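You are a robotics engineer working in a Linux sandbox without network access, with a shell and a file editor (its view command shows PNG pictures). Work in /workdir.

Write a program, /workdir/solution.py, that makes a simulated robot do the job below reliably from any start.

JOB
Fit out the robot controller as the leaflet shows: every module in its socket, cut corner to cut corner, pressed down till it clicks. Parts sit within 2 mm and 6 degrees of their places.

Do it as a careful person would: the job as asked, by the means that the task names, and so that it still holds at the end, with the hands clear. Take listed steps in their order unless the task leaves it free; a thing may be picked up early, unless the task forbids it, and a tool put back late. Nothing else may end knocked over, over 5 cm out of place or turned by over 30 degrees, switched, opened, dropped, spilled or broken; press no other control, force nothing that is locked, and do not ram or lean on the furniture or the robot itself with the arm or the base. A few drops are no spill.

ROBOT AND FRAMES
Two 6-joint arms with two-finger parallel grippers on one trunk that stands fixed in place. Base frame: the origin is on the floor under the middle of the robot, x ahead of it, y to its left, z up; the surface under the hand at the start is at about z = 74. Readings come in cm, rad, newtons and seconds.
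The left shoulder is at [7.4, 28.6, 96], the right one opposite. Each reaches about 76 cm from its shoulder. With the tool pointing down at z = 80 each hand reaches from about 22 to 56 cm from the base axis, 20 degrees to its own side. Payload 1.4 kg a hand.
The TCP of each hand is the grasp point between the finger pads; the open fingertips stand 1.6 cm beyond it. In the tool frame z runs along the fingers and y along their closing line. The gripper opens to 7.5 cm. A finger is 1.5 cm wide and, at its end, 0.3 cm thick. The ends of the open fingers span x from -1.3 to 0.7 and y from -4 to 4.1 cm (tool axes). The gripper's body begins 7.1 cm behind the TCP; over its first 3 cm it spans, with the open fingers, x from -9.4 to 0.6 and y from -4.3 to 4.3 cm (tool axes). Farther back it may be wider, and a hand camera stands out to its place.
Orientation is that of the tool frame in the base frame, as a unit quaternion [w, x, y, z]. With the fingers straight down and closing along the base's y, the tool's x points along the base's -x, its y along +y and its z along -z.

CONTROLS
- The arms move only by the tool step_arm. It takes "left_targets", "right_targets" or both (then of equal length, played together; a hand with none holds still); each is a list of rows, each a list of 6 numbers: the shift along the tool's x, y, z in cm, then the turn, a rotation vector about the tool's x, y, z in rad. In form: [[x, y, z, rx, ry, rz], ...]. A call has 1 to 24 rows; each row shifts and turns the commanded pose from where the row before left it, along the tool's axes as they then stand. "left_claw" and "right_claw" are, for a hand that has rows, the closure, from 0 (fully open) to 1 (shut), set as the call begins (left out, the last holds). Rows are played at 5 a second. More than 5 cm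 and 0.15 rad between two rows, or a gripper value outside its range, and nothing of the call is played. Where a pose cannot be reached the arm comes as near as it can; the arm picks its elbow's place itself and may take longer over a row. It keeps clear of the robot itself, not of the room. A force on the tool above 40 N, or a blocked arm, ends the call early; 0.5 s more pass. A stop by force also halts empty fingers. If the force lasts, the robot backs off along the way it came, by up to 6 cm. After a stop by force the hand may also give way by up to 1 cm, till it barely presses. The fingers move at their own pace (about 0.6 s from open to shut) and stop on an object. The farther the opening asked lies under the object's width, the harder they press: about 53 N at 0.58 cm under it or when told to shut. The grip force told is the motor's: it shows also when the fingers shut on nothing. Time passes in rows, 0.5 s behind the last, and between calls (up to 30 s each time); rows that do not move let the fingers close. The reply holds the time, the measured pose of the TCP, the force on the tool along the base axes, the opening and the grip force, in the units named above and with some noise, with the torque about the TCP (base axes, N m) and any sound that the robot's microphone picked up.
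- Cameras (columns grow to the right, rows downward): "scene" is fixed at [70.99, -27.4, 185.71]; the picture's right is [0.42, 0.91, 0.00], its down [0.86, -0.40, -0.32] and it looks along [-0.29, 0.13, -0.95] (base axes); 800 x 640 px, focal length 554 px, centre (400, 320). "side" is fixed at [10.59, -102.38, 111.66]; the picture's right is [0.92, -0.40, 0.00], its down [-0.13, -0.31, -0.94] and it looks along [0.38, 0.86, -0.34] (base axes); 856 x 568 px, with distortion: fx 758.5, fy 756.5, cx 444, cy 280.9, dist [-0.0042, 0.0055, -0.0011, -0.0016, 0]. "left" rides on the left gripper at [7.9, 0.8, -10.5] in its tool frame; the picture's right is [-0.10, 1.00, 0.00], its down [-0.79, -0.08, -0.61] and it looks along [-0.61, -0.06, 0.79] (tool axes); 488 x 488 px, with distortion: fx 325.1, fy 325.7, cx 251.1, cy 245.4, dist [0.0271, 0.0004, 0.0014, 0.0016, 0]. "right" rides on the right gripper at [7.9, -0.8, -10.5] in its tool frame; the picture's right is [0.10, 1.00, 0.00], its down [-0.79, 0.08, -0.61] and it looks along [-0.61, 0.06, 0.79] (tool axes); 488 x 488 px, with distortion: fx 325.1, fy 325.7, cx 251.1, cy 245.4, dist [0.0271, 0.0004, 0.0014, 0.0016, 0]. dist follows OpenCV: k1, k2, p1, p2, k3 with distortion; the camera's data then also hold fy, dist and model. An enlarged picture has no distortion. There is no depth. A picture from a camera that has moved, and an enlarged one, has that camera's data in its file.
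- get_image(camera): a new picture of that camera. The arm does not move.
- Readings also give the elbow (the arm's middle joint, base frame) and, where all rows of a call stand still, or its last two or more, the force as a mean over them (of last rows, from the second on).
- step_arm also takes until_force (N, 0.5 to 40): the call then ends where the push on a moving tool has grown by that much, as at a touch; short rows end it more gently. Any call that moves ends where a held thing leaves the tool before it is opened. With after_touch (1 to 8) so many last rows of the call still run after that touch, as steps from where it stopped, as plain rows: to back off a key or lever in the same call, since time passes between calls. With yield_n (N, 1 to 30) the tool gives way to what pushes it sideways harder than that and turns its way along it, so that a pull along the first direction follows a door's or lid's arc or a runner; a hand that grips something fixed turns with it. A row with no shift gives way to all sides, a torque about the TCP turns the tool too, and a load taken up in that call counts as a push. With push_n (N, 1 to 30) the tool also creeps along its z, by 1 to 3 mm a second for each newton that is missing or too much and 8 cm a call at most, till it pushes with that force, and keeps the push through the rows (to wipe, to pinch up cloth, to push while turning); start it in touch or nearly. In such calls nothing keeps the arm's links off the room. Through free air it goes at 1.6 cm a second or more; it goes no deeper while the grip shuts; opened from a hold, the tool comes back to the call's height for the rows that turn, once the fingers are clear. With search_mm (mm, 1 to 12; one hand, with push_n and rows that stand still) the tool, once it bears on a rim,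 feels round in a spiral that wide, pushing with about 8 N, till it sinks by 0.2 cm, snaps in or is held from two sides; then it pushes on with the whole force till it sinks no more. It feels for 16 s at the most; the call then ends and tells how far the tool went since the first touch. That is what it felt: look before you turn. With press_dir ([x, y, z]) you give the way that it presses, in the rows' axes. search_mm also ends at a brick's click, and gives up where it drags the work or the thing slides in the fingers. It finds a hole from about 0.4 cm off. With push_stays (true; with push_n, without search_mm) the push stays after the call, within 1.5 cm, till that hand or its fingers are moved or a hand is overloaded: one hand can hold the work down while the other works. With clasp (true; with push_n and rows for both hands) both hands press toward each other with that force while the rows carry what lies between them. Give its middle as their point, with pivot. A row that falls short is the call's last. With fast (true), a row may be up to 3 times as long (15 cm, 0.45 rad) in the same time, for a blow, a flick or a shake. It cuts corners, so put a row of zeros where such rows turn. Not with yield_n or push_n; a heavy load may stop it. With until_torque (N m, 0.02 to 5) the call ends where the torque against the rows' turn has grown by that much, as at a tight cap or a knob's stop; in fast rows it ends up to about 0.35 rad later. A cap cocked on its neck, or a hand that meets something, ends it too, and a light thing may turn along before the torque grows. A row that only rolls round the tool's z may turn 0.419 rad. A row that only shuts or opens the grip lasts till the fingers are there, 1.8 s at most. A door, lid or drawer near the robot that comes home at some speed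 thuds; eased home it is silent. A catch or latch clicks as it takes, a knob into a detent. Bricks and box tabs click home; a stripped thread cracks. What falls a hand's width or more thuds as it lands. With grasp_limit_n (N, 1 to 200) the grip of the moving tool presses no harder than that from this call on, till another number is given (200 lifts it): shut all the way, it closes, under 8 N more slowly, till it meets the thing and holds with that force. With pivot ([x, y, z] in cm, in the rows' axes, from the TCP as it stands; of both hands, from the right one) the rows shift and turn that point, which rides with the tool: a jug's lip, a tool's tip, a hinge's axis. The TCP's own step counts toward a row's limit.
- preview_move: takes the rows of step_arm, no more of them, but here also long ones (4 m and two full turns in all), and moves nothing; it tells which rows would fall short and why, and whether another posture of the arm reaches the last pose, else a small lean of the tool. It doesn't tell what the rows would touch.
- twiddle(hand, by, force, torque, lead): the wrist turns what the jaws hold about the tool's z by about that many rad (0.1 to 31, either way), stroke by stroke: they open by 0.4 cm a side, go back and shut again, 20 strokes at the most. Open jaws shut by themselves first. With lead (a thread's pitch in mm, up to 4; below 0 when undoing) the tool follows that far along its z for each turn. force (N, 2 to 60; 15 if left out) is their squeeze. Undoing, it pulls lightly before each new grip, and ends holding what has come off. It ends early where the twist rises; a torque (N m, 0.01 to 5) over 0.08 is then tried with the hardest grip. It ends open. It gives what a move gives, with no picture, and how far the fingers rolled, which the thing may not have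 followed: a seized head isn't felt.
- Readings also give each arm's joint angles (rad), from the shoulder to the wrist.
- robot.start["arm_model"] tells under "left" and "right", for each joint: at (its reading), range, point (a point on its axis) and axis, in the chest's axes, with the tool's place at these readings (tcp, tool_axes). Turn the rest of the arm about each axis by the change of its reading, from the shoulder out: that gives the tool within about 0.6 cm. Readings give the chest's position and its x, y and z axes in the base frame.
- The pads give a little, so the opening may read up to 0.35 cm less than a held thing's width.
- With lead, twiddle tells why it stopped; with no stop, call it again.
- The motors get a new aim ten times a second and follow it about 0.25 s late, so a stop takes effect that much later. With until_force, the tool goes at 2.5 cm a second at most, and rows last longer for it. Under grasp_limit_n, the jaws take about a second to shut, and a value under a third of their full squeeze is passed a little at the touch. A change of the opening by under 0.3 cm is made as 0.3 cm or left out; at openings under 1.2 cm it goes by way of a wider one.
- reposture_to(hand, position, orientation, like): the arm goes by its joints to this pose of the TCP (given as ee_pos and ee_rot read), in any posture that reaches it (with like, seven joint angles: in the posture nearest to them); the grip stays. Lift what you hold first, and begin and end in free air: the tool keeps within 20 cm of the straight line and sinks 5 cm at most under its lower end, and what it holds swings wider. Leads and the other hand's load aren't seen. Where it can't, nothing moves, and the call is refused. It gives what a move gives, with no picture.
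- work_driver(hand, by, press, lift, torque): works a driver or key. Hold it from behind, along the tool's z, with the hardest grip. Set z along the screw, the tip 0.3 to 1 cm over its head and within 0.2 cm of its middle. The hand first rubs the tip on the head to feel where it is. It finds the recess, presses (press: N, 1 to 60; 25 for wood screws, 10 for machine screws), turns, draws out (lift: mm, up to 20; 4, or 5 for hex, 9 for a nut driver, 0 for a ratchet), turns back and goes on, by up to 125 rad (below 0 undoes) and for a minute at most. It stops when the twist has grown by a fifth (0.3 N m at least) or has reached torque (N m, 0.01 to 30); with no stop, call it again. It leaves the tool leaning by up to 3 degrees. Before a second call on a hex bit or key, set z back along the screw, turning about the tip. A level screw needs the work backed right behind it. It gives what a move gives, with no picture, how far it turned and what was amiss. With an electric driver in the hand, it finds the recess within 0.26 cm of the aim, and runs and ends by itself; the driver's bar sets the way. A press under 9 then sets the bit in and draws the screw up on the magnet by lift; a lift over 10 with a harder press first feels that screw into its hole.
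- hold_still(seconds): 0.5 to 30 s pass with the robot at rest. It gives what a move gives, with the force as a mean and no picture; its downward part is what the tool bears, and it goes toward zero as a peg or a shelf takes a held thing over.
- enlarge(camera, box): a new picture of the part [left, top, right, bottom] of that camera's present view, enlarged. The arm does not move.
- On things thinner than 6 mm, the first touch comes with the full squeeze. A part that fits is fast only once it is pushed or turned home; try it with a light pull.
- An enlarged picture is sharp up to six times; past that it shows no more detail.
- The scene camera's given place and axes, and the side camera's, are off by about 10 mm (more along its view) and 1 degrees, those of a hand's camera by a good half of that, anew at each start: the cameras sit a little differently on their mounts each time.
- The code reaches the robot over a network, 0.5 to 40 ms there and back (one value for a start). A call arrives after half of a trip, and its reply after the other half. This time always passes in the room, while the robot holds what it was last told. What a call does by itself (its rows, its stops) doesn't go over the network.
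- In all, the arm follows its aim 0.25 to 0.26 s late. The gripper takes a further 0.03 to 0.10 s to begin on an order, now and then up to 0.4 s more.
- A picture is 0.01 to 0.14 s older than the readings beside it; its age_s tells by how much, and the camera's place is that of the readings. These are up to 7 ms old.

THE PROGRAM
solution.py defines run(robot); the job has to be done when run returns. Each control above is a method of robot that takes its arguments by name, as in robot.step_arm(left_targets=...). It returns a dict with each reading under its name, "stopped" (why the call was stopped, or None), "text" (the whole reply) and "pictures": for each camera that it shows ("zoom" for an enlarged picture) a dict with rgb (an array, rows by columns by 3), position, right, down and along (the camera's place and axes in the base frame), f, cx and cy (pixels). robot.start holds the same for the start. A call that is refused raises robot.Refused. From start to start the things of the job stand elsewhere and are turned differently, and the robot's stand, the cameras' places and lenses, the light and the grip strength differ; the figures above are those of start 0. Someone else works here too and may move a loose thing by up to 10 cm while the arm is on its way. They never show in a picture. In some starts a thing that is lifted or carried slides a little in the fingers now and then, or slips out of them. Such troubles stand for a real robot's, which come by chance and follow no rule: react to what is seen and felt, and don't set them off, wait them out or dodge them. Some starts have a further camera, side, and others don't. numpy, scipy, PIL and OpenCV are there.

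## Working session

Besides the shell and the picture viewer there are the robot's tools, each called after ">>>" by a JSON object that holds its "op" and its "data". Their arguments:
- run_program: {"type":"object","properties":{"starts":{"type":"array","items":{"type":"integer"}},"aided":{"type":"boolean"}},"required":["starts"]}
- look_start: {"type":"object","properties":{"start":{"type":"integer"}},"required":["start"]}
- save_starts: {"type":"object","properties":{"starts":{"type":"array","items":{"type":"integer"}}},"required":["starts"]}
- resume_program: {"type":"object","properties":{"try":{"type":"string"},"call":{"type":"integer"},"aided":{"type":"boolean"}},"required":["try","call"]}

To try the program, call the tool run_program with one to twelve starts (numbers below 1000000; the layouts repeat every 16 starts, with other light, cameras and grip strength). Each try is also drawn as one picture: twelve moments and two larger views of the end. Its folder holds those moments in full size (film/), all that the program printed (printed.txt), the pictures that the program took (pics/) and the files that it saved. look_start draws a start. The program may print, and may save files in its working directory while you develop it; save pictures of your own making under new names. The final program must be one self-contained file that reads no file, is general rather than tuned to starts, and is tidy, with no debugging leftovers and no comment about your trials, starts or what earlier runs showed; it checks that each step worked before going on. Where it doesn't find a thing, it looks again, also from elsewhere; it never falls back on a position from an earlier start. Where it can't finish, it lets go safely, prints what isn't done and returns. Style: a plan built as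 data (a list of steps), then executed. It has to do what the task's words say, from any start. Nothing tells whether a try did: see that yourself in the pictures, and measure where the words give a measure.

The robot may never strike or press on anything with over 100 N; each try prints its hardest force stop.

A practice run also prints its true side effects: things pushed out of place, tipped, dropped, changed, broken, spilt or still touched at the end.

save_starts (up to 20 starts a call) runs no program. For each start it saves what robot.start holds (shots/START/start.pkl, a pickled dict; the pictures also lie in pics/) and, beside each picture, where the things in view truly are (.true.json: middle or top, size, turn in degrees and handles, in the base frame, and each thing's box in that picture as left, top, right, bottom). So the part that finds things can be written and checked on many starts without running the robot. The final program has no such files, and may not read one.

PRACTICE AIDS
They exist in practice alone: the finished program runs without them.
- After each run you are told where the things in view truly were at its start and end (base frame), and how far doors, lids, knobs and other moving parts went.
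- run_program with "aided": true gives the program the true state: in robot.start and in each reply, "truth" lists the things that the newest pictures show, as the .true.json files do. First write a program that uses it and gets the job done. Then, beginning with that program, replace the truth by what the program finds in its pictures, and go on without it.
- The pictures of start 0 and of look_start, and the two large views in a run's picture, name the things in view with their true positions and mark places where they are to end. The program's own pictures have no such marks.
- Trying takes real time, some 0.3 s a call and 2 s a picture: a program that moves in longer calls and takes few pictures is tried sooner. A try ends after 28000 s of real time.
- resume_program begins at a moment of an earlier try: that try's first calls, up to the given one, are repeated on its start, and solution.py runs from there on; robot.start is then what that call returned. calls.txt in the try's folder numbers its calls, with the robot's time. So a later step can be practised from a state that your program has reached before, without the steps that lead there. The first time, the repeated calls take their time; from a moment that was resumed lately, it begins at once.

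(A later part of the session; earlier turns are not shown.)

>>> {"op": "run_program", "data": {"starts": [140,139,141,135,133,142], "aided": true}}

```text
start 140: the program ran to its end; ended at 3316 s after 2251 calls; force stops 0; side effects: none; picture: runs/031_start140/film.png
truly, at the start (base frame, cm): power supply middle [46.5, 52.6, 76.0], turned -71.0 degrees; processor module middle [55.3, -23.1, 75.0], turned 35.0 degrees; large amplifier middle [33.4, 9.0, 75.3], turned 58.0 degrees; small amplifier middle [36.7, -2.1, 75.0], turned -6.0 degrees; large amplifier middle [61.5, 35.6, 75.3], turned -154.0 degrees; small amplifier middle [37.9, -20.7, 75.0], turned 28.0 degrees; large amplifier middle [57.2, 49.3, 75.3], turned 168.0 degrees; small amplifier middle [76.5, -32.1, 75.0], turned 56.0 degrees; safety relay middle [65.5, 51.8, 75.1], turned -135.0 degrees; fuse carrier middle [52.7, 30.6, 74.7], turned 29.0 degrees; safety relay middle [26.4, 33.7, 75.1], turned -54.0 degrees; fuse carrier middle [44.5, 28.6, 74.7], turned -151.0 degrees; backup battery middle [47.7, -48.1, 75.2], turned 50.0 degrees; green terminal block middle [54.9, -36.3, 74.9], turned -102.0 degrees; red terminal block middle [59.3, -31.6, 74.9], turned 170.0 degrees; grey terminal block middle [41.7, -30.1, 74.9], turned -119.0 degrees
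truly, at the end (base frame, cm): power supply middle [59.1, 19.9, 78.4], turned -90.0 degrees; processor module middle [59.1, 14.8, 78.4], turned -90.0 degrees; large amplifier middle [59.1, 10.3, 78.8], turned -90.0 degrees; small amplifier middle [59.0, -11.7, 78.1], turned -90.0 degrees; large amplifier middle [59.1, 0.9, 78.7], turned -90.0 degrees; small amplifier middle [59.1, -3.5, 78.1], turned -90.0 degrees; large amplifier middle [59.1, 5.5, 78.7], turned -90.0 degrees; small amplifier middle [59.1, -7.5, 78.0], turned -90.0 degrees; safety relay middle [50.2, 16.2, 77.4], turned -90.0 degrees; fuse carrier middle [50.3, 7.6, 76.8], turned -90.0 degrees; safety relay middle [50.3, 20.8, 77.3], turned -90.0 degrees; fuse carrier middle [50.3, 11.6, 76.9], turned -90.0 degrees; backup battery middle [50.3, 3.2, 77.2], turned -90.0 degrees; green terminal block middle [50.3, -1.6, 76.7], turned -90.0 degrees; red terminal block middle [50.3, -6.3, 76.7], turned -90.0 degrees; grey terminal block middle [50.3, -11.0, 76.7], turned -90.0 degrees
CPU: the left arm was stopped on its way.
K2: the safety relay lies otherwise than planned for.
K2: the left arm was stopped on its way.
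K2: the safety relay is not where it was.
K2: the left arm was stopped on its way.
K2: the safety relay is not where it was.
K2: the safety relay is not where it was.
K2: the safety relay is not where it was.
K2: the left arm was stopped on its way.
K2: the safety relay is not where it was.
K2: the safety relay lies otherwise than planned for.
Every module has clicked and sits upright.

start 139: the program ran to its end; ended at 2306 s after 1786 calls; force stops 1, the hardest at 40 N; side effects: none; picture: runs/031_start139/film.png
truly, at the start (base frame, cm): power supply middle [51.8, 27.3, 76.0], turned -138.0 degrees; processor module middle [65.4, -32.9, 75.0], turned -7.0 degrees; large amplifier middle [44.0, 43.5, 75.3], turned -65.0 degrees; small amplifier middle [37.9, 1.8, 75.0], turned 122.0 degrees; large amplifier middle [76.6, 35.2, 75.3], turned -126.0 degrees; small amplifier middle [49.5, -27.7, 75.0], turned -90.0 degrees; large amplifier middle [70.1, 52.8, 75.3], turned -83.0 degrees; small amplifier middle [34.4, -9.8, 75.0], turned -81.0 degrees; safety relay middle [71.7, 22.1, 75.1], turned -67.0 degrees; fuse carrier middle [57.2, 37.9, 74.7], turned 148.0 degrees; safety relay middle [40.1, 19.8, 75.1], turned -2.0 degrees; fuse carrier middle [64.4, 26.3, 74.7], turned -113.0 degrees; backup battery middle [57.0, -34.1, 75.2], turned 166.0 degrees; green terminal block middle [40.7, -32.2, 74.9], turned 58.0 degrees; red terminal block middle [60.6, -47.0, 74.9], turned -82.0 degrees; grey terminal block middle [36.8, -50.4, 74.9], turned 115.0 degrees
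truly, at the end (base frame, cm): power supply middle [59.1, 15.0, 78.4], turned -90.0 degrees; processor module middle [59.1, 9.8, 78.4], turned -90.0 degrees; large amplifier middle [59.1, 5.3, 78.7], turned -90.0 degrees; small amplifier middle [59.1, -8.5, 78.0], turned -89.0 degrees; large amplifier middle [59.1, -4.1, 78.7], turned -90.0 degrees; small amplifier middle [59.2, -12.6, 78.1], turned -90.0 degrees; large amplifier middle [59.1, 0.6, 78.7], turned -89.0 degrees; small amplifier middle [59.1, -16.7, 78.1], turned -90.0 degrees; safety relay middle [50.3, 11.3, 77.4], turned -91.0 degrees; fuse carrier middle [50.3, 2.6, 76.9], turned -90.0 degrees; safety relay middle [50.2, 15.8, 77.4], turned -91.0 degrees; fuse carrier middle [50.3, 6.7, 76.8], turned -90.0 degrees; backup battery middle [50.3, -1.8, 77.2], turned -91.0 degrees; green terminal block middle [50.3, -6.6, 76.7], turned -90.0 degrees; red terminal block middle [50.2, -11.3, 76.8], turned -91.0 degrees; grey terminal block middle [50.3, -16.0, 76.8], turned -89.0 degrees
PSU: the safety relay is not where it was.
PSU: the power supply needed a closer look.
X1: the green terminal block lies otherwise than planned for.
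Every module has clicked and sits upright.

start 141: the program ran to its end; ended at 4078 s after 2528 calls; force stops 6, the hardest at 40 N; side effects: none; picture: runs/031_start141/film.png
truly, at the start (base frame, cm): power supply middle [71.4, 33.9, 76.0], turned 108.0 degrees; processor module middle [54.6, -56.4, 75.0], turned 129.0 degrees; large amplifier middle [33.4, -16.0, 75.3], turned 92.0 degrees; small amplifier middle [33.2, -45.0, 75.0], turned -120.0 degrees; large amplifier middle [26.3, 20.3, 75.3], turned 107.0 degrees; small amplifier middle [31.8, -27.8, 75.0], turned 62.0 degrees; large amplifier middle [51.7, 23.5, 75.3], turned 49.0 degrees; small amplifier middle [31.2, -56.2, 75.0], turned -34.0 degrees; safety relay middle [39.2, 23.2, 75.1], turned 139.0 degrees; fuse carrier middle [52.3, 35.4, 74.7], turned -48.0 degrees; safety relay middle [64.9, 46.0, 75.1], turned -92.0 degrees; fuse carrier middle [58.5, 14.3, 74.7], turned -79.0 degrees; backup battery middle [59.6, -35.3, 75.2], turned -139.0 degrees; green terminal block middle [48.9, -35.6, 74.9], turned 32.0 degrees; red terminal block middle [58.2, -46.2, 74.9], turned -65.0 degrees; grey terminal block middle [44.3, -60.0, 74.9], turned 133.0 degrees
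truly, at the end (base frame, cm): power supply middle [54.1, 5.0, 78.5], turned -90.0 degrees; processor module middle [54.1, -0.2, 78.4], turned -90.0 degrees; large amplifier middle [54.1, -4.7, 78.7], turned -90.0 degrees; small amplifier middle [54.1, -22.6, 78.0], turned -89.0 degrees; large amplifier middle [54.1, -14.2, 78.7], turned -90.0 degrees; small amplifier middle [54.1, -26.7, 78.0], turned -90.0 degrees; large amplifier middle [54.1, -9.4, 78.7], turned -90.0 degrees; small amplifier middle [54.2, -18.5, 78.1], turned -89.0 degrees; safety relay middle [45.3, 5.9, 77.4], turned -90.0 degrees; fuse carrier middle [45.2, -3.4, 76.9], turned -90.0 degrees; safety relay middle [45.3, 1.1, 77.4], turned -89.0 degrees; fuse carrier middle [45.3, -7.5, 76.9], turned -90.0 degrees; backup battery middle [45.4, -11.8, 77.3], turned -90.0 degrees; green terminal block middle [48.5, -23.4, 76.1], turned 78.0 degrees; red terminal block middle [58.2, -46.2, 74.9], turned -65.0 degrees; grey terminal block middle [44.3, -60.0, 74.9], turned 133.0 degrees
CPU: the processor module is not where it was.
BAT: the backup battery needed a closer look.
X1: a module has slipped out of the right hand.
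Stopped: X1 is not filled, since a module has slipped out of the right hand.
Not clicked home and seen upright: X1, X2, X3.

start 135: the program ran to its end; ended at 2147 s after 1753 calls; force stops 0; side effects: none; picture: runs/031_start135/film.png
truly, at the start (base frame, cm): power supply middle [47.4, 52.4, 76.0], turned 32.0 degrees; processor module middle [44.4, -53.4, 75.0], turned 24.0 degrees; large amplifier middle [61.2, 20.3, 75.3], turned -127.0 degrees; small amplifier middle [29.6, -45.3, 75.0], turned 9.0 degrees; large amplifier middle [47.0, 22.0, 75.3], turned -34.0 degrees; small amplifier middle [55.3, -48.1, 75.0], turned -141.0 degrees; large amplifier middle [65.2, 37.0, 75.3], turned -159.0 degrees; small amplifier middle [68.3, -39.0, 75.0], turned -117.0 degrees; safety relay middle [29.2, 9.2, 75.1], turned 71.0 degrees; fuse carrier middle [53.0, 29.7, 74.7], turned -98.0 degrees; safety relay middle [34.1, 38.7, 75.1], turned -96.0 degrees; fuse carrier middle [38.2, 22.1, 74.7], turned 157.0 degrees; backup battery middle [32.6, -7.5, 75.2], turned 22.0 degrees; green terminal block middle [32.9, -31.8, 74.9], turned 88.0 degrees; red terminal block middle [42.7, -29.3, 74.9], turned 172.0 degrees; grey terminal block middle [32.6, -21.0, 74.9], turned 34.0 degrees
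truly, at the end (base frame, cm): power supply middle [54.0, 10.0, 78.5], turned -90.0 degrees; processor module middle [54.1, 4.8, 78.4], turned -90.0 degrees; large amplifier middle [54.2, -4.4, 78.8], turned -89.0 degrees; small amplifier middle [54.1, -13.5, 78.0], turned -91.0 degrees; large amplifier middle [54.2, 0.3, 78.8], turned -90.0 degrees; small amplifier middle [54.1, -17.6, 78.0], turned -90.0 degrees; large amplifier middle [54.1, -9.1, 78.7], turned -90.0 degrees; small amplifier middle [54.1, -21.7, 78.0], turned -91.0 degrees; safety relay middle [45.3, 6.2, 77.3], turned -90.0 degrees; fuse carrier middle [45.4, -2.4, 76.9], turned -89.0 degrees; safety relay middle [45.3, 10.7, 77.4], turned -90.0 degrees; fuse carrier middle [45.3, 1.6, 76.8], turned -90.0 degrees; backup battery middle [45.3, -6.7, 77.2], turned -90.0 degrees; green terminal block middle [45.3, -11.6, 76.7], turned -90.0 degrees; red terminal block middle [45.3, -16.3, 76.7], turned -90.0 degrees; grey terminal block middle [45.3, -21.0, 76.7], turned -90.0 degrees
Every module has clicked and sits upright.

start 133: the program ran to its end; ended at 1932 s after 1624 calls; force stops 0; side effects: none; picture: runs/031_start133/film.png
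truly, at the start (base frame, cm): power supply middle [48.2, 33.5, 76.0], turned 103.0 degrees; processor module middle [22.4, -31.6, 75.0], turned 60.0 degrees; large amplifier middle [72.3, 46.8, 75.3], turned -24.0 degrees; small amplifier middle [48.2, -24.8, 75.0], turned -122.0 degrees; large amplifier middle [35.7, 49.3, 75.3], turned 28.0 degrees; small amplifier middle [36.5, -41.8, 75.0], turned 154.0 degrees; large amplifier middle [54.6, 44.7, 75.3], turned 13.0 degrees; small amplifier middle [58.5, -32.9, 75.0], turned 48.0 degrees; safety relay middle [57.6, 26.6, 75.1], turned 87.0 degrees; fuse carrier middle [27.8, 1.3, 74.7], turned -48.0 degrees; safety relay middle [31.4, 35.8, 75.1], turned 175.0 degrees; fuse carrier middle [33.8, 16.0, 74.7], turned 105.0 degrees; backup battery middle [49.8, -45.4, 75.2], turned -8.0 degrees; green terminal block middle [32.7, -4.8, 74.9], turned -42.0 degrees; red terminal block middle [62.5, -24.7, 74.9], turned 128.0 degrees; grey terminal block middle [32.4, -13.0, 74.9], turned 36.0 degrees
truly, at the end (base frame, cm): power supply middle [54.1, 15.0, 78.4], turned -90.0 degrees; processor module middle [54.1, 9.8, 78.4], turned -90.0 degrees; large amplifier middle [54.1, -4.2, 78.8], turned -90.0 degrees; small amplifier middle [54.1, -16.8, 78.0], turned -89.0 degrees; large amplifier middle [54.1, 5.2, 78.7], turned -90.0 degrees; small amplifier middle [54.1, -12.5, 78.1], turned -90.0 degrees; large amplifier middle [54.1, 0.7, 78.8], turned -90.0 degrees; small amplifier middle [54.1, -8.5, 78.0], turned -91.0 degrees; safety relay middle [45.2, 11.2, 77.4], turned -91.0 degrees; fuse carrier middle [45.4, 6.6, 76.9], turned -91.0 degrees; safety relay middle [45.3, 15.8, 77.3], turned -90.0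 degrees; fuse carrier middle [45.3, 2.6, 76.8], turned -90.0 degrees; backup battery middle [45.3, -1.8, 77.2], turned -89.0 degrees; green terminal block middle [45.3, -6.6, 76.7], turned -90.0 degrees; red terminal block middle [45.3, -11.3, 76.8], turned -91.0 degrees; grey terminal block middle [45.3, -16.0, 76.7], turned -91.0 degrees
Every module has clicked and sits upright.

start 142: the program ran to its end; ended at 2126 s after 1686 calls; force stops 0; side effects: none; picture: runs/031_start142/film.png
truly, at the start (base frame, cm): power supply middle [63.9, 45.0, 76.0], turned 49.0 degrees; processor module middle [54.4, -37.8, 75.0], turned -140.0 degrees; large amplifier middle [62.5, 20.8, 75.3], turned -138.0 degrees; small amplifier middle [57.2, -28.2, 75.0], turned -19.0 degrees; large amplifier middle [51.6, 44.2, 75.3], turned -97.0 degrees; small amplifier middle [36.7, -56.6, 75.0], turned 170.0 degrees; large amplifier middle [51.6, 31.0, 75.3], turned -117.0 degrees; small amplifier middle [24.7, -32.3, 75.0], turned 16.0 degrees; safety relay middle [30.9, 33.7, 75.1], turned -22.0 degrees; fuse carrier middle [37.3, 43.2, 74.7], turned -111.0 degrees; safety relay middle [27.7, 12.8, 75.1], turned 40.0 degrees; fuse carrier middle [50.2, 21.8, 74.7], turned 104.0 degrees; backup battery middle [36.2, -30.7, 75.2], turned 66.0 degrees; green terminal block middle [37.8, -16.0, 74.9], turned -104.0 degrees; red terminal block middle [29.6, -11.9, 74.9], turned 117.0 degrees; grey terminal block middle [70.5, -42.2, 74.9], turned 66.0 degrees
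truly, at the end (base frame, cm): power supply middle [54.1, 10.0, 78.4], turned -90.0 degrees; processor module middle [54.1, 4.7, 78.4], turned -90.0 degrees; large amplifier middle [54.1, -9.1, 78.7], turned -90.0 degrees; small amplifier middle [54.1, -17.6, 78.0], turned -91.0 degrees; large amplifier middle [54.1, 0.3, 78.7], turned -90.0 degrees; small amplifier middle [54.2, -13.6, 78.1], turned -90.0 degrees; large amplifier middle [54.1, -4.4, 78.7], turned -90.0 degrees; small amplifier middle [54.1, -21.8, 78.0], turned -89.0 degrees; safety relay middle [45.3, 10.8, 77.4], turned -90.0 degrees; fuse carrier middle [45.3, 1.5, 76.8], turned -90.0 degrees; safety relay middle [45.3, 6.2, 77.3], turned -90.0 degrees; fuse carrier middle [45.3, -2.4, 76.8], turned -90.0 degrees; backup battery middle [45.2, -6.8, 77.3], turned -91.0 degrees; green terminal block middle [45.3, -11.6, 76.7], turned -90.0 degrees; red terminal block middle [45.3, -16.3, 76.7], turned -89.0 degrees; grey terminal block middle [45.3, -21.0, 76.7], turned -89.0 degrees
J3: the large amplifier needed a closer look.
J4: the small amplifier is not where it was.
BAT: the backup battery needed a closer look.
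Every module has clicked and sits upright.
```

```bash
cd /workdir; n=$(grep -n "slipped" runs/031_start141/log.txt | head -1 | cut -d: -f1); tail -n +$((n-25)) runs/031_start141/log.txt | grep -vE "  sink|  glance" | cut -c1-200 | head -120; echo ...; tail -n +$n runs/031_start141/log.txt | grep -E "PLAN|FOUND|TROUBLE|STOPPED" | cut -c1-200
```

```text
[1350 1677]   grip 3.1 3.1 F [-1.4  1.2 -0.1] lag -0.05
[1353 1680]   board 0.9 164 [ 0.15  0.06 -0.03  0.06  0.02 -0.05]
[1354 1680]   SEATED BAT 0.82 123 [0.03 0.08 0.09] [-2.7   1.02  0.42] off 0.12 eye [-7.  0. 16.] ([45.4, -11.8, 77.3], 3, [75.2, 79.4])
[1356 1680] PLAN right green terminal block (46.2,-36.4,74.90)+x/0 yaw45 y40 -> (32.0,-12.0,75.50)+z/0 yaw-90 q [  3.68  38.36 123.5  -17.16 123.69  32.48]
[1359 1688]   near green terminal block 0.92 211 (46.2,-36.7,74.85)+x/1 yaw44 off [-0.   -0.29 -0.05] 0.6 0.3s
[1364 1692]   near green terminal block 0.91 211 (46.2,-36.7,74.85)+x/1 yaw44 off [ 0.03 -0.01 -0.  ] 0.1 0.4s
[1370 1697]   grip 0 2.59 F [-1.1  0.   0.4] lag 0.1
[1372 1698]   held green terminal block 0.87 101 off [ 0.05  0.01 -0.04] [ 0.07  0.16 -0.12] y 0.01 0.2s
[1376 1707]   held green terminal block 0.83 101 off [ 0.01  0.   -0.01] [-0.21 -0.06  0.11] y 0.01 0.2s
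[1385 1713]   touch True F [ 0.5  0.4 -1.1] lag 0.14 z 73.94
[1386 1714]   grip 3.9 3.87 F [ 0.8 -0.8 -0.4] lag 0.04
[1388 1716]   near green terminal block 0.92 185 (32.0,-11.9,75.42)+z/0 yaw-90 off [-0.03  0.01 -0.08] 0.3 0.3s
[1389 1716] PLAN right green terminal block (32.0,-11.9,75.50)+z/0 yaw-90 x10 -> X1 q [ 31.1   32.89 112.54  29.1   93.4   26.75]
[1392 1722]   near green terminal block 0.94 205 (32.0,-11.9,75.50)+z/0 yaw-90 off [-0.06  0.01  0.  ] 0.2 0.3s
[1395 1723]   near green terminal block 0.93 191 (31.9,-11.8,75.47)+z/0 yaw-90 off [-0.03  0.01 -0.03] 0.1 0.3s
[1401 1729]   grip 0 1.71 F [ 0.1 -0.4  0.6] lag 0.21
[1403 1730]   held green terminal block 0.95 109 off [-0.08  0.   -0.01] [ 0.25 -0.1   0.14] y 0.0 0.3s
[1404 1733] STOPPED stopped in row 11 (right hand): the held thing left the tool; the commanded pose is now the measured one
[1404 1733] TROUBLE a module has slipped out of the right hand
[1411 1740]   spot_board [-0.   -0.   -0.   -0.02 -0.    0.01]
[1411 1740] COMB ['green terminal block'] [ 12.5   22.08 190.48]
[1412 1740]   tumbled green terminal block [ 45.94 -18.83  77.2 ] [0.64 0.64 0.63 0.63] (46.3,-19.4,76.21)-x/44 yaw-99 9.3s
[1430 1778]   identify green terminal block 4 52 0.95 (46.4,-19.2,76.07)+x/0 yaw175 10.2s
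[1430 1778] FOUND green terminal block (46.4,-19.2,76.07)+x/0 yaw175  truth [ 46.55 -18.9   76.1 ] tilt 90 [75.2, 77.0]
[1430 1778] PLAN drag right green terminal block (46.4,-19.2,76.07)+x/0 yaw175 [ -8.   -13.86   0.  ]
[1433 1795]   near green terminal block 0.93 104 (46.4,-19.2,76.03)+x/1 yaw175 off [ 0.03 -0.04 -0.04] 0.9 0.2s
[1442 1801]   touch True F [ 0.9 -1.2  3.9] lag 0.32 z 
[1443 1806]   push [-0. -0. -6.] off [-0.2  -0.17 -0.35] F [ 0.4 -0.5  0.4]
[1450 1812]   spot_board [-0.   -0.    0.   -0.02 -0.    0.01]
[1450 1812] COMB ['green terminal block'] [ 12.5   22.08 190.48]
[1451 1812]   tumbled green terminal block [ 45.69 -19.83  79.4 ] [0.72 0.71 0.71 0.67] (41.4,-19.9,81.49)+z/20 yaw90 9.5s
[1452 1812]   tumbled green terminal block [ 46.51 -11.13  80.1 ] [0.56 0.55 0.55 0.55] (49.6,-10.1,82.82)+z/47 yaw-165 9.8s
[1453 1812]   tumbled green terminal block [ 46.95 -15.75  80.1 ] [0.6  0.59 0.58 0.57] (47.5,-14.1,80.74)+y/41 yaw104 9.5s
[1470 1870]   identify green terminal block 4 117 0.89 (46.2,-21.5,76.12)+x/0 yaw179 11.3s
[1470 1870] FOUND green terminal block (46.2,-21.5,76.12)+x/0 yaw179  truth [ 46.45 -21.1   76.1 ] tilt 90 [75.2, 77.0]
[1470 1870] PLAN drag right green terminal block (46.2,-21.5,76.12)+x/0 yaw179 [ -8.   -13.86   0.  ]
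[1474 1892]   near green terminal block 0.93 102 (46.2,-21.4,76.12)+x/0 yaw179 off [-0.03  0.13  0.  ] 0.3 0.2s
[1484 1899]   touch True F [-0.3 -0.1  0.5] lag 0.39 z 
[1485 1904]   push [-0. -0. -6.] off [-0.29  0.17 -0.45] F [ 0.6 -0.1 -0.2]
[1492 1909]   spot_board [-0.   -0.   -0.   -0.02 -0.    0.01]
[1492 1909] COMB ['green terminal block'] [ 12.5   22.08 190.48]
[1493 1909]   tumbled green terminal block [ 45.37 -23.23  79.4 ] [0.69 0.67 0.64 0.63] (44.5,-22.4,81.25)+y/23 yaw73 9.5s
[1494 1909]   tumbled green terminal block [ 46.36 -11.    80.1 ] [0.56 0.55 0.5  0.5 ] (49.5,-10.1,82.78)+z/44 yaw-167 9.1s
[1495 1909]   tumbled green terminal block [46.88 -6.53 80.1 ] [0.57 0.56 0.55 0.53] (47.6,-9.4,81.26)-z/27 yaw-177 9.9s
[1512 1967]   identify green terminal block 4 117 0.89 (46.0,-24.3,76.12)+x/0 yaw169 11.5s
[1512 1967] FOUND green terminal block (46.0,-24.3,76.12)+x/0 yaw169  truth [ 46.35 -23.9   76.1 ] tilt 90 [75.2, 77.0]
[1512 1967] PLAN drag right green terminal block (46.0,-24.3,76.12)+x/0 yaw169 [-5.5  -9.53  0.  ]
[1516 1989]   near green terminal block 0.94 103 (46.1,-24.3,75.99)+x/1 yaw169 off [ 0.03 -0.02 -0.12] 0.8 0.2s
[1525 1995]   touch True F [1.1 0.1 1.4] lag 0.35 z 
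[1526 2000]   push [-0. -0. -6.] off [-0.18 -0.09 -0.38] F [-0.1 -0.1 -0.1]
[1533 2005]   spot_board [-0.   -0.    0.   -0.02 -0.    0.01]
[1533 2005] COMB ['green terminal block'] [ 12.5   22.08 190.48]
[1534 2005]   tumbled green terminal block [ 45.49 -23.08  79.4 ] [0.69 0.68 0.65 0.65] (46.1,-24.1,76.71)-x/0 yaw163 9.1s
[1551 2039]   identify green terminal block 4 117 0.92 (46.2,-24.3,76.10)+x/0 yaw162 11.0s
[1551 2039] FOUND green terminal block (46.2,-24.3,76.10)+x/0 yaw162  truth [ 46.55 -24.    76.1 ] tilt 90 [75.2, 77.0]
[1551 2039] PLAN drag right green terminal block (46.2,-24.3,76.10)+x/0 yaw162 [-5.5  -9.53  0.  ]
[1555 2060]   near green terminal block 0.94 101 (46.2,-24.3,76.00)+x/1 yaw162 off [ 0.01 -0.05 -0.1 ] 0.8 0.2s
[1564 2067]   touch True F [0.3 0.6 0.6] lag 0.41 z 
[1565 2069] STOPPED stopped in row 8 (right hand): the force on the tool passed its limit at 40 N (the readings are from after the stop); the commanded pose is now the measured one
[1565 2069]   push [-0. -0. -6.] off [ 3.66  6.19 -1.12] F [0.  1.2 1. ]
[1572 2075]   spot_board [-0.   -0.   -0.   -0.02 -0.    0.01]
[1572 2075] COMB ['green terminal block'] [ 12.5   22.08 190.48]
[1573 2075]   tumbled green terminal block [ 45.49 -23.08  79.4 ] [0.72 0.7  0.7  0.69] (45.8,-24.2,76.71)-x/14 yaw-35 8.7s
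[1590 2111]   identify green terminal block 4 117 0.94 (46.2,-24.4,76.12)+x/0 yaw151 8.8s
[1590 2111] FOUND green terminal block (46.2,-24.4,76.12)+x/0 yaw151  truth [ 46.55 -24.1   76.1 ] tilt 90 [75.2, 77.0]
[1590 2111] PLAN drag right green terminal block (46.2,-24.4,76.12)+x/0 yaw151 [-7.78 -7.78  0.  ]
[1594 2131]   near green terminal block 0.95 111 (46.3,-24.5,76.01)+x/1 yaw151 off [ 0.02 -0.02 -0.11] 0.9 0.3s
[1604 2139]   touch True F [0.2 1.1 0.8] lag 0.22 z 
[1605 2143]   push [-0. -0. -6.] off [-0.11 -0.05 -0.05] F [-1.9  0.3  0.4]
[1612 2148]   spot_board [-0.   -0.    0.   -0.02 -0.    0.01]
[1612 2148] COMB ['green terminal block'] [ 12.5   22.08 190.48]
[1613 2148]   tumbled green terminal block [ 45.37 -23.23  79.4 ] [0.7  0.7  0.68 0.66] (45.2,-22.8,80.18)+y/34 yaw57 9.7s
[1630 2186]   identify green terminal block 4 117 0.93 (46.1,-24.4,76.12)+x/0 yaw150 11.8s
[1630 2186] FOUND green terminal block (46.1,-24.4,76.12)+x/0 yaw150  truth [ 46.45 -24.1   76.1 ] tilt 90 [75.2, 77.0]
[1630 2186] PLAN drag right green terminal block (46.1,-24.4,76.12)+x/0 yaw150 [-7.78 -7.78  0.  ]
[1634 2208]   near green terminal block 0.93 112 (46.1,-24.4,76.02)+x/1 yaw150 off [ 0.02 -0.03 -0.09] 0.9 0.3s
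[1644 2216]   touch True F [-1.5 -0.2  0.9] lag 0.41 z 
[1645 2220]   push [-0. -0. -6.] off [-0.18  0.04 -0.47] F [-0.2  0.3 -1.1]
[1652 2226]   spot_board [-0.   -0.   -0.   -0.02 -0.    0.01]
[1652 2226] COMB ['green terminal block'] [ 12.5   22.08 190.48]
[1653 2226]   tumbled green terminal block [ 45.37 -23.23  79.4 ] [0.75 0.72 0.71 0.69] (45.6,-23.8,76.97)-x/11 yaw-34 9.2s
[1670 2262]   identify green terminal block 4 117 0.93 (46.1,-24.4,76.11)+x/0 yaw148 10.6s
[1670 2262] FOUND green terminal block (46.1,-24.4,76.11)+x/0 yaw148  truth [ 46.35 -24.    76.1 ] tilt 90 [75.2, 77.0]
[1670 2262] PLAN drag right green terminal block (46.1,-24.4,76.11)+x/0 yaw148 [-7.78 -7.78  0.  ]
[1674 2284]   near green terminal block 0.93 115 (46.0,-24.4,76.05)+x/1 yaw148 off [-0.01  0.03 -0.06] 0.9 0.3s
[1684 2291]   touch True F [ 0.7 -0.8  0.6] lag 0.4 z 
[1685 2295]   push [-0. -0. -6.] off [-0.43 -0.08 -0.27] F [-0.4  0.1  0.2]
[1692 2301]   spot_board [-0.   -0.    0.   -0.02 -0.    0.01]
[1692 2301] COMB ['green terminal block'] [ 12.5   22.08 190.48]
[1693 2301]   tumbled green terminal block [ 45.37 -23.23  79.4 ] [0.78 0.71 0.7  0.69] (45.6,-23.8,77.11)-x/11 yaw-34 9.8s
[1710 2336]   identify green terminal block 4 117 0.95 (46.1,-24.4,76.08)+x/0 yaw148 12.1s
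[1710 2336] FOUND green terminal block (46.1,-24.4,76.08)+x/0 yaw148  truth [ 46.45 -24.1   76.1 ] tilt 90 [75.2, 77.0]
[1710 2336] PLAN drag right green terminal block (46.1,-24.4,76.08)+x/0 yaw148 [-7.78 -7.78  0.  ]
[1714 2358]   near green terminal block 0.95 113 (46.2,-24.4,76.03)+x/1 yaw148 off [ 0.03 -0.05 -0.05] 0.8 0.3s
[1724 2366]   touch True F [-1.5  0.4  0.9] lag 0.37 z 
[1725 2368] STOPPED stopped in row 8 (right hand): the force on the tool passed its limit at 40 N (the readings are from after the stop); the commanded pose is now the measured one
[1725 2368]   push [-0. -0. -6.] off [ 6.59  5.73 -0.53] F [ 3.7  0.  -1.5]
[1732 2374]   spot_board [-0.   -0.    0.   -0.02 -0.    0.01]
[1732 2374] COMB ['green terminal block'] [ 12.5   22.08 190.48]
[1733 2374]   tumbled green terminal block [ 45.49 -23.08  79.4 ] [0.72 0.69 0.67 0.67] (45.9,-24.1,76.58)-x/10 yaw-30 10.3s
[1734 2374]   tumbled green terminal block [ 46.36 -11.    80.1 ] [0.58 0.56 0.51 0.5 ] (49.6,-10.1,82.82)+z/47 yaw-166 10.4s
[1735 2374]   tumbled green terminal block [47.03 -6.65 80.1 ] [0.6  0.56 0.55 0.53] (47.5,-9.4,81.34)-z/27 yaw-177 9.5s
[1752 2431]   identify green terminal block 4 117 0.94 (46.2,-24.4,76.08)+x/0 yaw150 12.2s
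[1752 2431] FOUND green terminal block (46.2,-24.4,76.08)+x/0 yaw150  truth [ 46.55 -24.1   76.1 ] tilt 90 [75.2, 77.0]
[1752 2431] PLAN drag right green terminal block (46.2,-24.4,76.08)+x/0 yaw150 [-7.78 -7.78  0.  ]
[1756 2454]   near green terminal block 0.94 112 (46.2,-24.4,76.02)+x/1 yaw150 off [ 0.01 -0.03 -0.06] 0.8 0.3s
[1765 2461]   touch True F [0.8 1.1 0.5] lag 0.38 z 
[1766 2465]   push [-0. -0. -6.] off [-0.07 -0.13 -0.17] F [-0.7 -0.6 -0.1]
[1773 2470]   spot_board [-0.   -0.    0.   -0.02 -0.    0.01]
[1773 2470] COMB ['green terminal block'] [ 12.5   22.08 190.48]
[1774 2470]   tumbled green terminal block [ 45.37 -23.23  79.4 ] [0.69 0.68 0.68 0.68] (44.4,-21.8,82.61)+y/24 yaw58 10.7s
[1791 2509]   identify green terminal block 4 117 0.93 (46.2,-24.4,76.11)+x/0 yaw152 13.0s
[1791 2509] FOUND green terminal block (46.2,-24.4,76.11)+x/0 yaw152  truth [ 46.45 -24.1   76.1 ] tilt 90 [75.2, 77.0]
[1791 2509] PLAN drag right green terminal block (46.2,-24.4,76.11)+x/0 yaw152 [-7.78 -7.78  0.  ]
[1795 2533]   near green terminal block 0.93 112 (46.2,-24.4,76.01)+x/1 yaw152 off [ 0.    0.04 -0.1 ] 0.8 0.3s
[1805 2540]   touch True F [0.4 1.  0.7] lag 0.42 z 
[1806 2545]   push [-0. -0. -6.] off [ 0.08  0.01 -0.23] F [0.5 1.2 0.5]
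[1813 2550]   spot_board [-0.   -0.    0.   -0.02 -0.    0.01]
[1813 2550] COMB ['green terminal block'] [ 12.5   22.08 190.48]
[1814 2550]   tumbled green terminal block [ 45.33 -22.95  79.4 ] [0.7  0.69 0.67 0.66] (45.5,-23.7,77.24)-x/11 yaw-27 10.3s
...
[1404 1733] TROUBLE a module has slipped out of the right hand
[1430 1778] FOUND green terminal block (46.4,-19.2,76.07)+x/0 yaw175  truth [ 46.55 -18.9   76.1 ] tilt 90 [75.2, 77.0]
[1430 1778] PLAN drag right green terminal block (46.4,-19.2,76.07)+x/0 yaw175 [ -8.   -13.86   0.  ]
[1470 1870] FOUND green terminal block (46.2,-21.5,76.12)+x/0 yaw179  truth [ 46.45 -21.1   76.1 ] tilt 90 [75.2, 77.0]
[1470 1870] PLAN drag right green terminal block (46.2,-21.5,76.12)+x/0 yaw179 [ -8.   -13.86   0.  ]
[1512 1967] FOUND green terminal block (46.0,-24.3,76.12)+x/0 yaw169  truth [ 46.35 -23.9   76.1 ] tilt 90 [75.2, 77.0]
[1512 1967] PLAN drag right green terminal block (46.0,-24.3,76.12)+x/0 yaw169 [-5.5  -9.53  0.  ]
[1551 2039] FOUND green terminal block (46.2,-24.3,76.10)+x/0 yaw162  truth [ 46.55 -24.    76.1 ] tilt 90 [75.2, 77.0]
[1551 2039] PLAN drag right green terminal block (46.2,-24.3,76.10)+x/0 yaw162 [-5.5  -9.53  0.  ]
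[1565 2069] STOPPED stopped in row 8 (right hand): the force on the tool passed its limit at 40 N (the readings are from after the stop); the commanded pose is now the measured one
[1590 2111] FOUND green terminal block (46.2,-24.4,76.12)+x/0 yaw151  truth [ 46.55 -24.1   76.1 ] tilt 90 [75.2, 77.0]
[1590 2111] PLAN drag right green terminal block (46.2,-24.4,76.12)+x/0 yaw151 [-7.78 -7.78  0.  ]
[1630 2186] FOUND green terminal block (46.1,-24.4,76.12)+x/0 yaw150  truth [ 46.45 -24.1   76.1 ] tilt 90 [75.2, 77.0]
[1630 2186] PLAN drag right green terminal block (46.1,-24.4,76.12)+x/0 yaw150 [-7.78 -7.78  0.  ]
[1670 2262] FOUND green terminal block (46.1,-24.4,76.11)+x/0 yaw148  truth [ 46.35 -24.    76.1 ] tilt 90 [75.2, 77.0]
[1670 2262] PLAN drag right green terminal block (46.1,-24.4,76.11)+x/0 yaw148 [-7.78 -7.78  0.  ]
[1710 2336] FOUND green terminal block (46.1,-24.4,76.08)+x/0 yaw148  truth [ 46.45 -24.1   76.1 ] tilt 90 [75.2, 77.0]
[1710 2336] PLAN drag right green terminal block (46.1,-24.4,76.08)+x/0 yaw148 [-7.78 -7.78  0.  ]
[1725 2368] STOPPED stopped in row 8 (right hand): the force on the tool passed its limit at 40 N (the readings are from after the stop); the commanded pose is now the measured one
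[1752 2431] FOUND green terminal block (46.2,-24.4,76.08)+x/0 yaw150  truth [ 46.55 -24.1   76.1 ] tilt 90 [75.2, 77.0]
[1752 2431] PLAN drag right green terminal block (46.2,-24.4,76.08)+x/0 yaw150 [-7.78 -7.78  0.  ]
[1791 2509] FOUND green terminal block (46.2,-24.4,76.11)+x/0 yaw152  truth [ 46.45 -24.1   76.1 ] tilt 90 [75.2, 77.0]
[1791 2509] PLAN drag right green terminal block (46.2,-24.4,76.11)+x/0 yaw152 [-7.78 -7.78  0.  ]
[1833 2609] FOUND green terminal block (46.0,-24.3,76.10)+x/0 yaw156  truth [ 46.35 -24.    76.1 ] tilt 90 [75.2, 77.0]
[1833 2609] PLAN drag right green terminal block (46.0,-24.3,76.10)+x/0 yaw156 [-10.63  -2.85   0.  ]
[1848 2644] STOPPED stopped in row 9 (right hand): the force on the tool passed its limit at 40 N (the readings are from after the stop); the commanded pose is now the measured one
[1873 2688] FOUND green terminal block (46.0,-24.1,76.13)+x/0 yaw152  truth [ 46.35 -23.8   76.1 ] tilt 90 [75.2, 77.0]
[1873 2688] PLAN drag right green terminal block (46.0,-24.1,76.13)+x/0 yaw152 [-7.78 -7.78  0.  ]
[1914 2778] FOUND green terminal block (46.0,-24.0,76.13)+x/0 yaw155  truth [ 46.35 -23.7   76.1 ] tilt 90 [75.2, 77.0]
[1914 2778] PLAN drag right green terminal block (46.0,-24.0,76.13)+x/0 yaw155 [-7.78 -7.78  0.  ]
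[1953 2857] FOUND green terminal block (45.9,-24.3,76.12)+x/0 yaw157  truth [ 46.15 -23.9   76.1 ] tilt 90 [75.2, 77.0]
[1953 2857] PLAN drag right green terminal block (45.9,-24.3,76.12)+x/0 yaw157 [-10.63  -2.85   0.  ]
[1967 2889] STOPPED stopped in row 9 (right hand): the force on the tool passed its limit at 40 N (the readings are from after the stop); the commanded pose is now the measured one
[1993 2943] FOUND green terminal block (45.9,-24.2,76.12)+x/0 yaw153  truth [ 46.15 -23.9   76.1 ] tilt 90 [75.2, 77.0]
[1993 2943] PLAN drag right green terminal block (45.9,-24.2,76.12)+x/0 yaw153 [-7.78 -7.78  0.  ]
[2032 3020] FOUND green terminal block (46.0,-24.3,76.12)+x/0 yaw152  truth [ 46.35 -24.    76.1 ] tilt 90 [75.2, 77.0]
[2032 3020] PLAN drag right green terminal block (46.0,-24.3,76.12)+x/0 yaw152 [-7.78 -7.78  0.  ]
[2046 3053] STOPPED stopped in row 9 (right hand): the force on the tool passed its limit at 40 N (the readings are from after the stop); the commanded pose is now the measured one
[2071 3097] FOUND green terminal block (46.1,-24.4,76.11)+x/0 yaw150  truth [ 46.35 -24.    76.1 ] tilt 90 [75.2, 77.0]
[2071 3097] PLAN drag right green terminal block (46.1,-24.4,76.11)+x/0 yaw150 [-7.78 -7.78  0.  ]
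[2111 3182] FOUND green terminal block (45.9,-24.2,76.09)+x/0 yaw155  truth [ 46.25 -23.9   76.1 ] tilt 90 [75.2, 77.0]
[2111 3182] PLAN drag right green terminal block (45.9,-24.2,76.09)+x/0 yaw155 [-7.78 -7.78  0.  ]
[2149 3258] FOUND green terminal block (45.9,-24.3,76.11)+x/0 yaw157  truth [ 46.15 -23.9   76.1 ] tilt 90 [75.2, 77.0]
[2149 3258] PLAN drag right green terminal block (45.9,-24.3,76.11)+x/0 yaw157 [-10.63  -2.85   0.  ]
[2191 3352] FOUND green terminal block (45.9,-24.2,76.11)+x/0 yaw153  truth [ 46.15 -23.9   76.1 ] tilt 90 [75.2, 77.0]
[2191 3352] PLAN drag right green terminal block (45.9,-24.2,76.11)+x/0 yaw153 [-7.78 -7.78  0.  ]
[2230 3425] FOUND green terminal block (45.9,-24.3,76.12)+x/0 yaw154  truth [ 46.15 -23.9   76.1 ] tilt 90 [75.2, 77.0]
[2230 3425] PLAN drag right green terminal block (45.9,-24.3,76.12)+x/0 yaw154 [-7.78 -7.78  0.  ]
[2270 3501] FOUND green terminal block (45.9,-24.3,76.12)+x/0 yaw157  truth [ 46.15 -23.9   76.1 ] tilt 90 [75.2, 77.0]
[2270 3501] PLAN drag right green terminal block (45.9,-24.3,76.12)+x/0 yaw157 [-10.63  -2.85   0.  ]
[2310 3582] FOUND green terminal block (45.9,-24.2,76.12)+x/0 yaw153  truth [ 46.15 -23.9   76.1 ] tilt 90 [75.2, 77.0]
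[2310 3582] PLAN drag right green terminal block (45.9,-24.2,76.12)+x/0 yaw153 [-7.78 -7.78  0.  ]
[2351 3686] FOUND green terminal block (45.9,-24.3,76.10)+x/0 yaw155  truth [ 46.15 -23.9   76.1 ] tilt 90 [75.2, 77.0]
[2351 3686] PLAN drag right green terminal block (45.9,-24.3,76.10)+x/0 yaw155 [-7.78 -7.78  0.  ]
[2392 3790] FOUND green terminal block (45.9,-24.3,76.11)+x/0 yaw157  truth [ 46.15 -23.9   76.1 ] tilt 90 [75.2, 77.0]
[2392 3790] PLAN drag right green terminal block (45.9,-24.3,76.11)+x/0 yaw157 [-10.63  -2.85   0.  ]
[2407 3826] STOPPED stopped in row 7 (right hand): the force on the tool passed its limit at 40 N (the readings are from after the stop); the commanded pose is now the measured one
[2432 3867] FOUND green terminal block (45.9,-24.2,76.09)+x/0 yaw157  truth [ 46.15 -23.9   76.1 ] tilt 90 [75.2, 77.0]
[2432 3867] PLAN drag right green terminal block (45.9,-24.2,76.09)+x/0 yaw157 [-10.63  -2.85   0.  ]
[2472 3958] FOUND green terminal block (45.9,-24.3,76.11)+x/0 yaw153  truth [ 46.15 -23.9   76.1 ] tilt 90 [75.2, 77.0]
[2472 3958] PLAN drag right green terminal block (45.9,-24.3,76.11)+x/0 yaw153 [-7.78 -7.78  0.  ]
[2511 4038] FOUND green terminal block (45.9,-24.3,76.11)+x/0 yaw155  truth [ 46.15 -23.9   76.1 ] tilt 90 [75.2, 77.0]
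[2511 4038] PLAN drag right green terminal block (45.9,-24.3,76.11)+x/0 yaw155 [-7.78 -7.78  0.  ]
```

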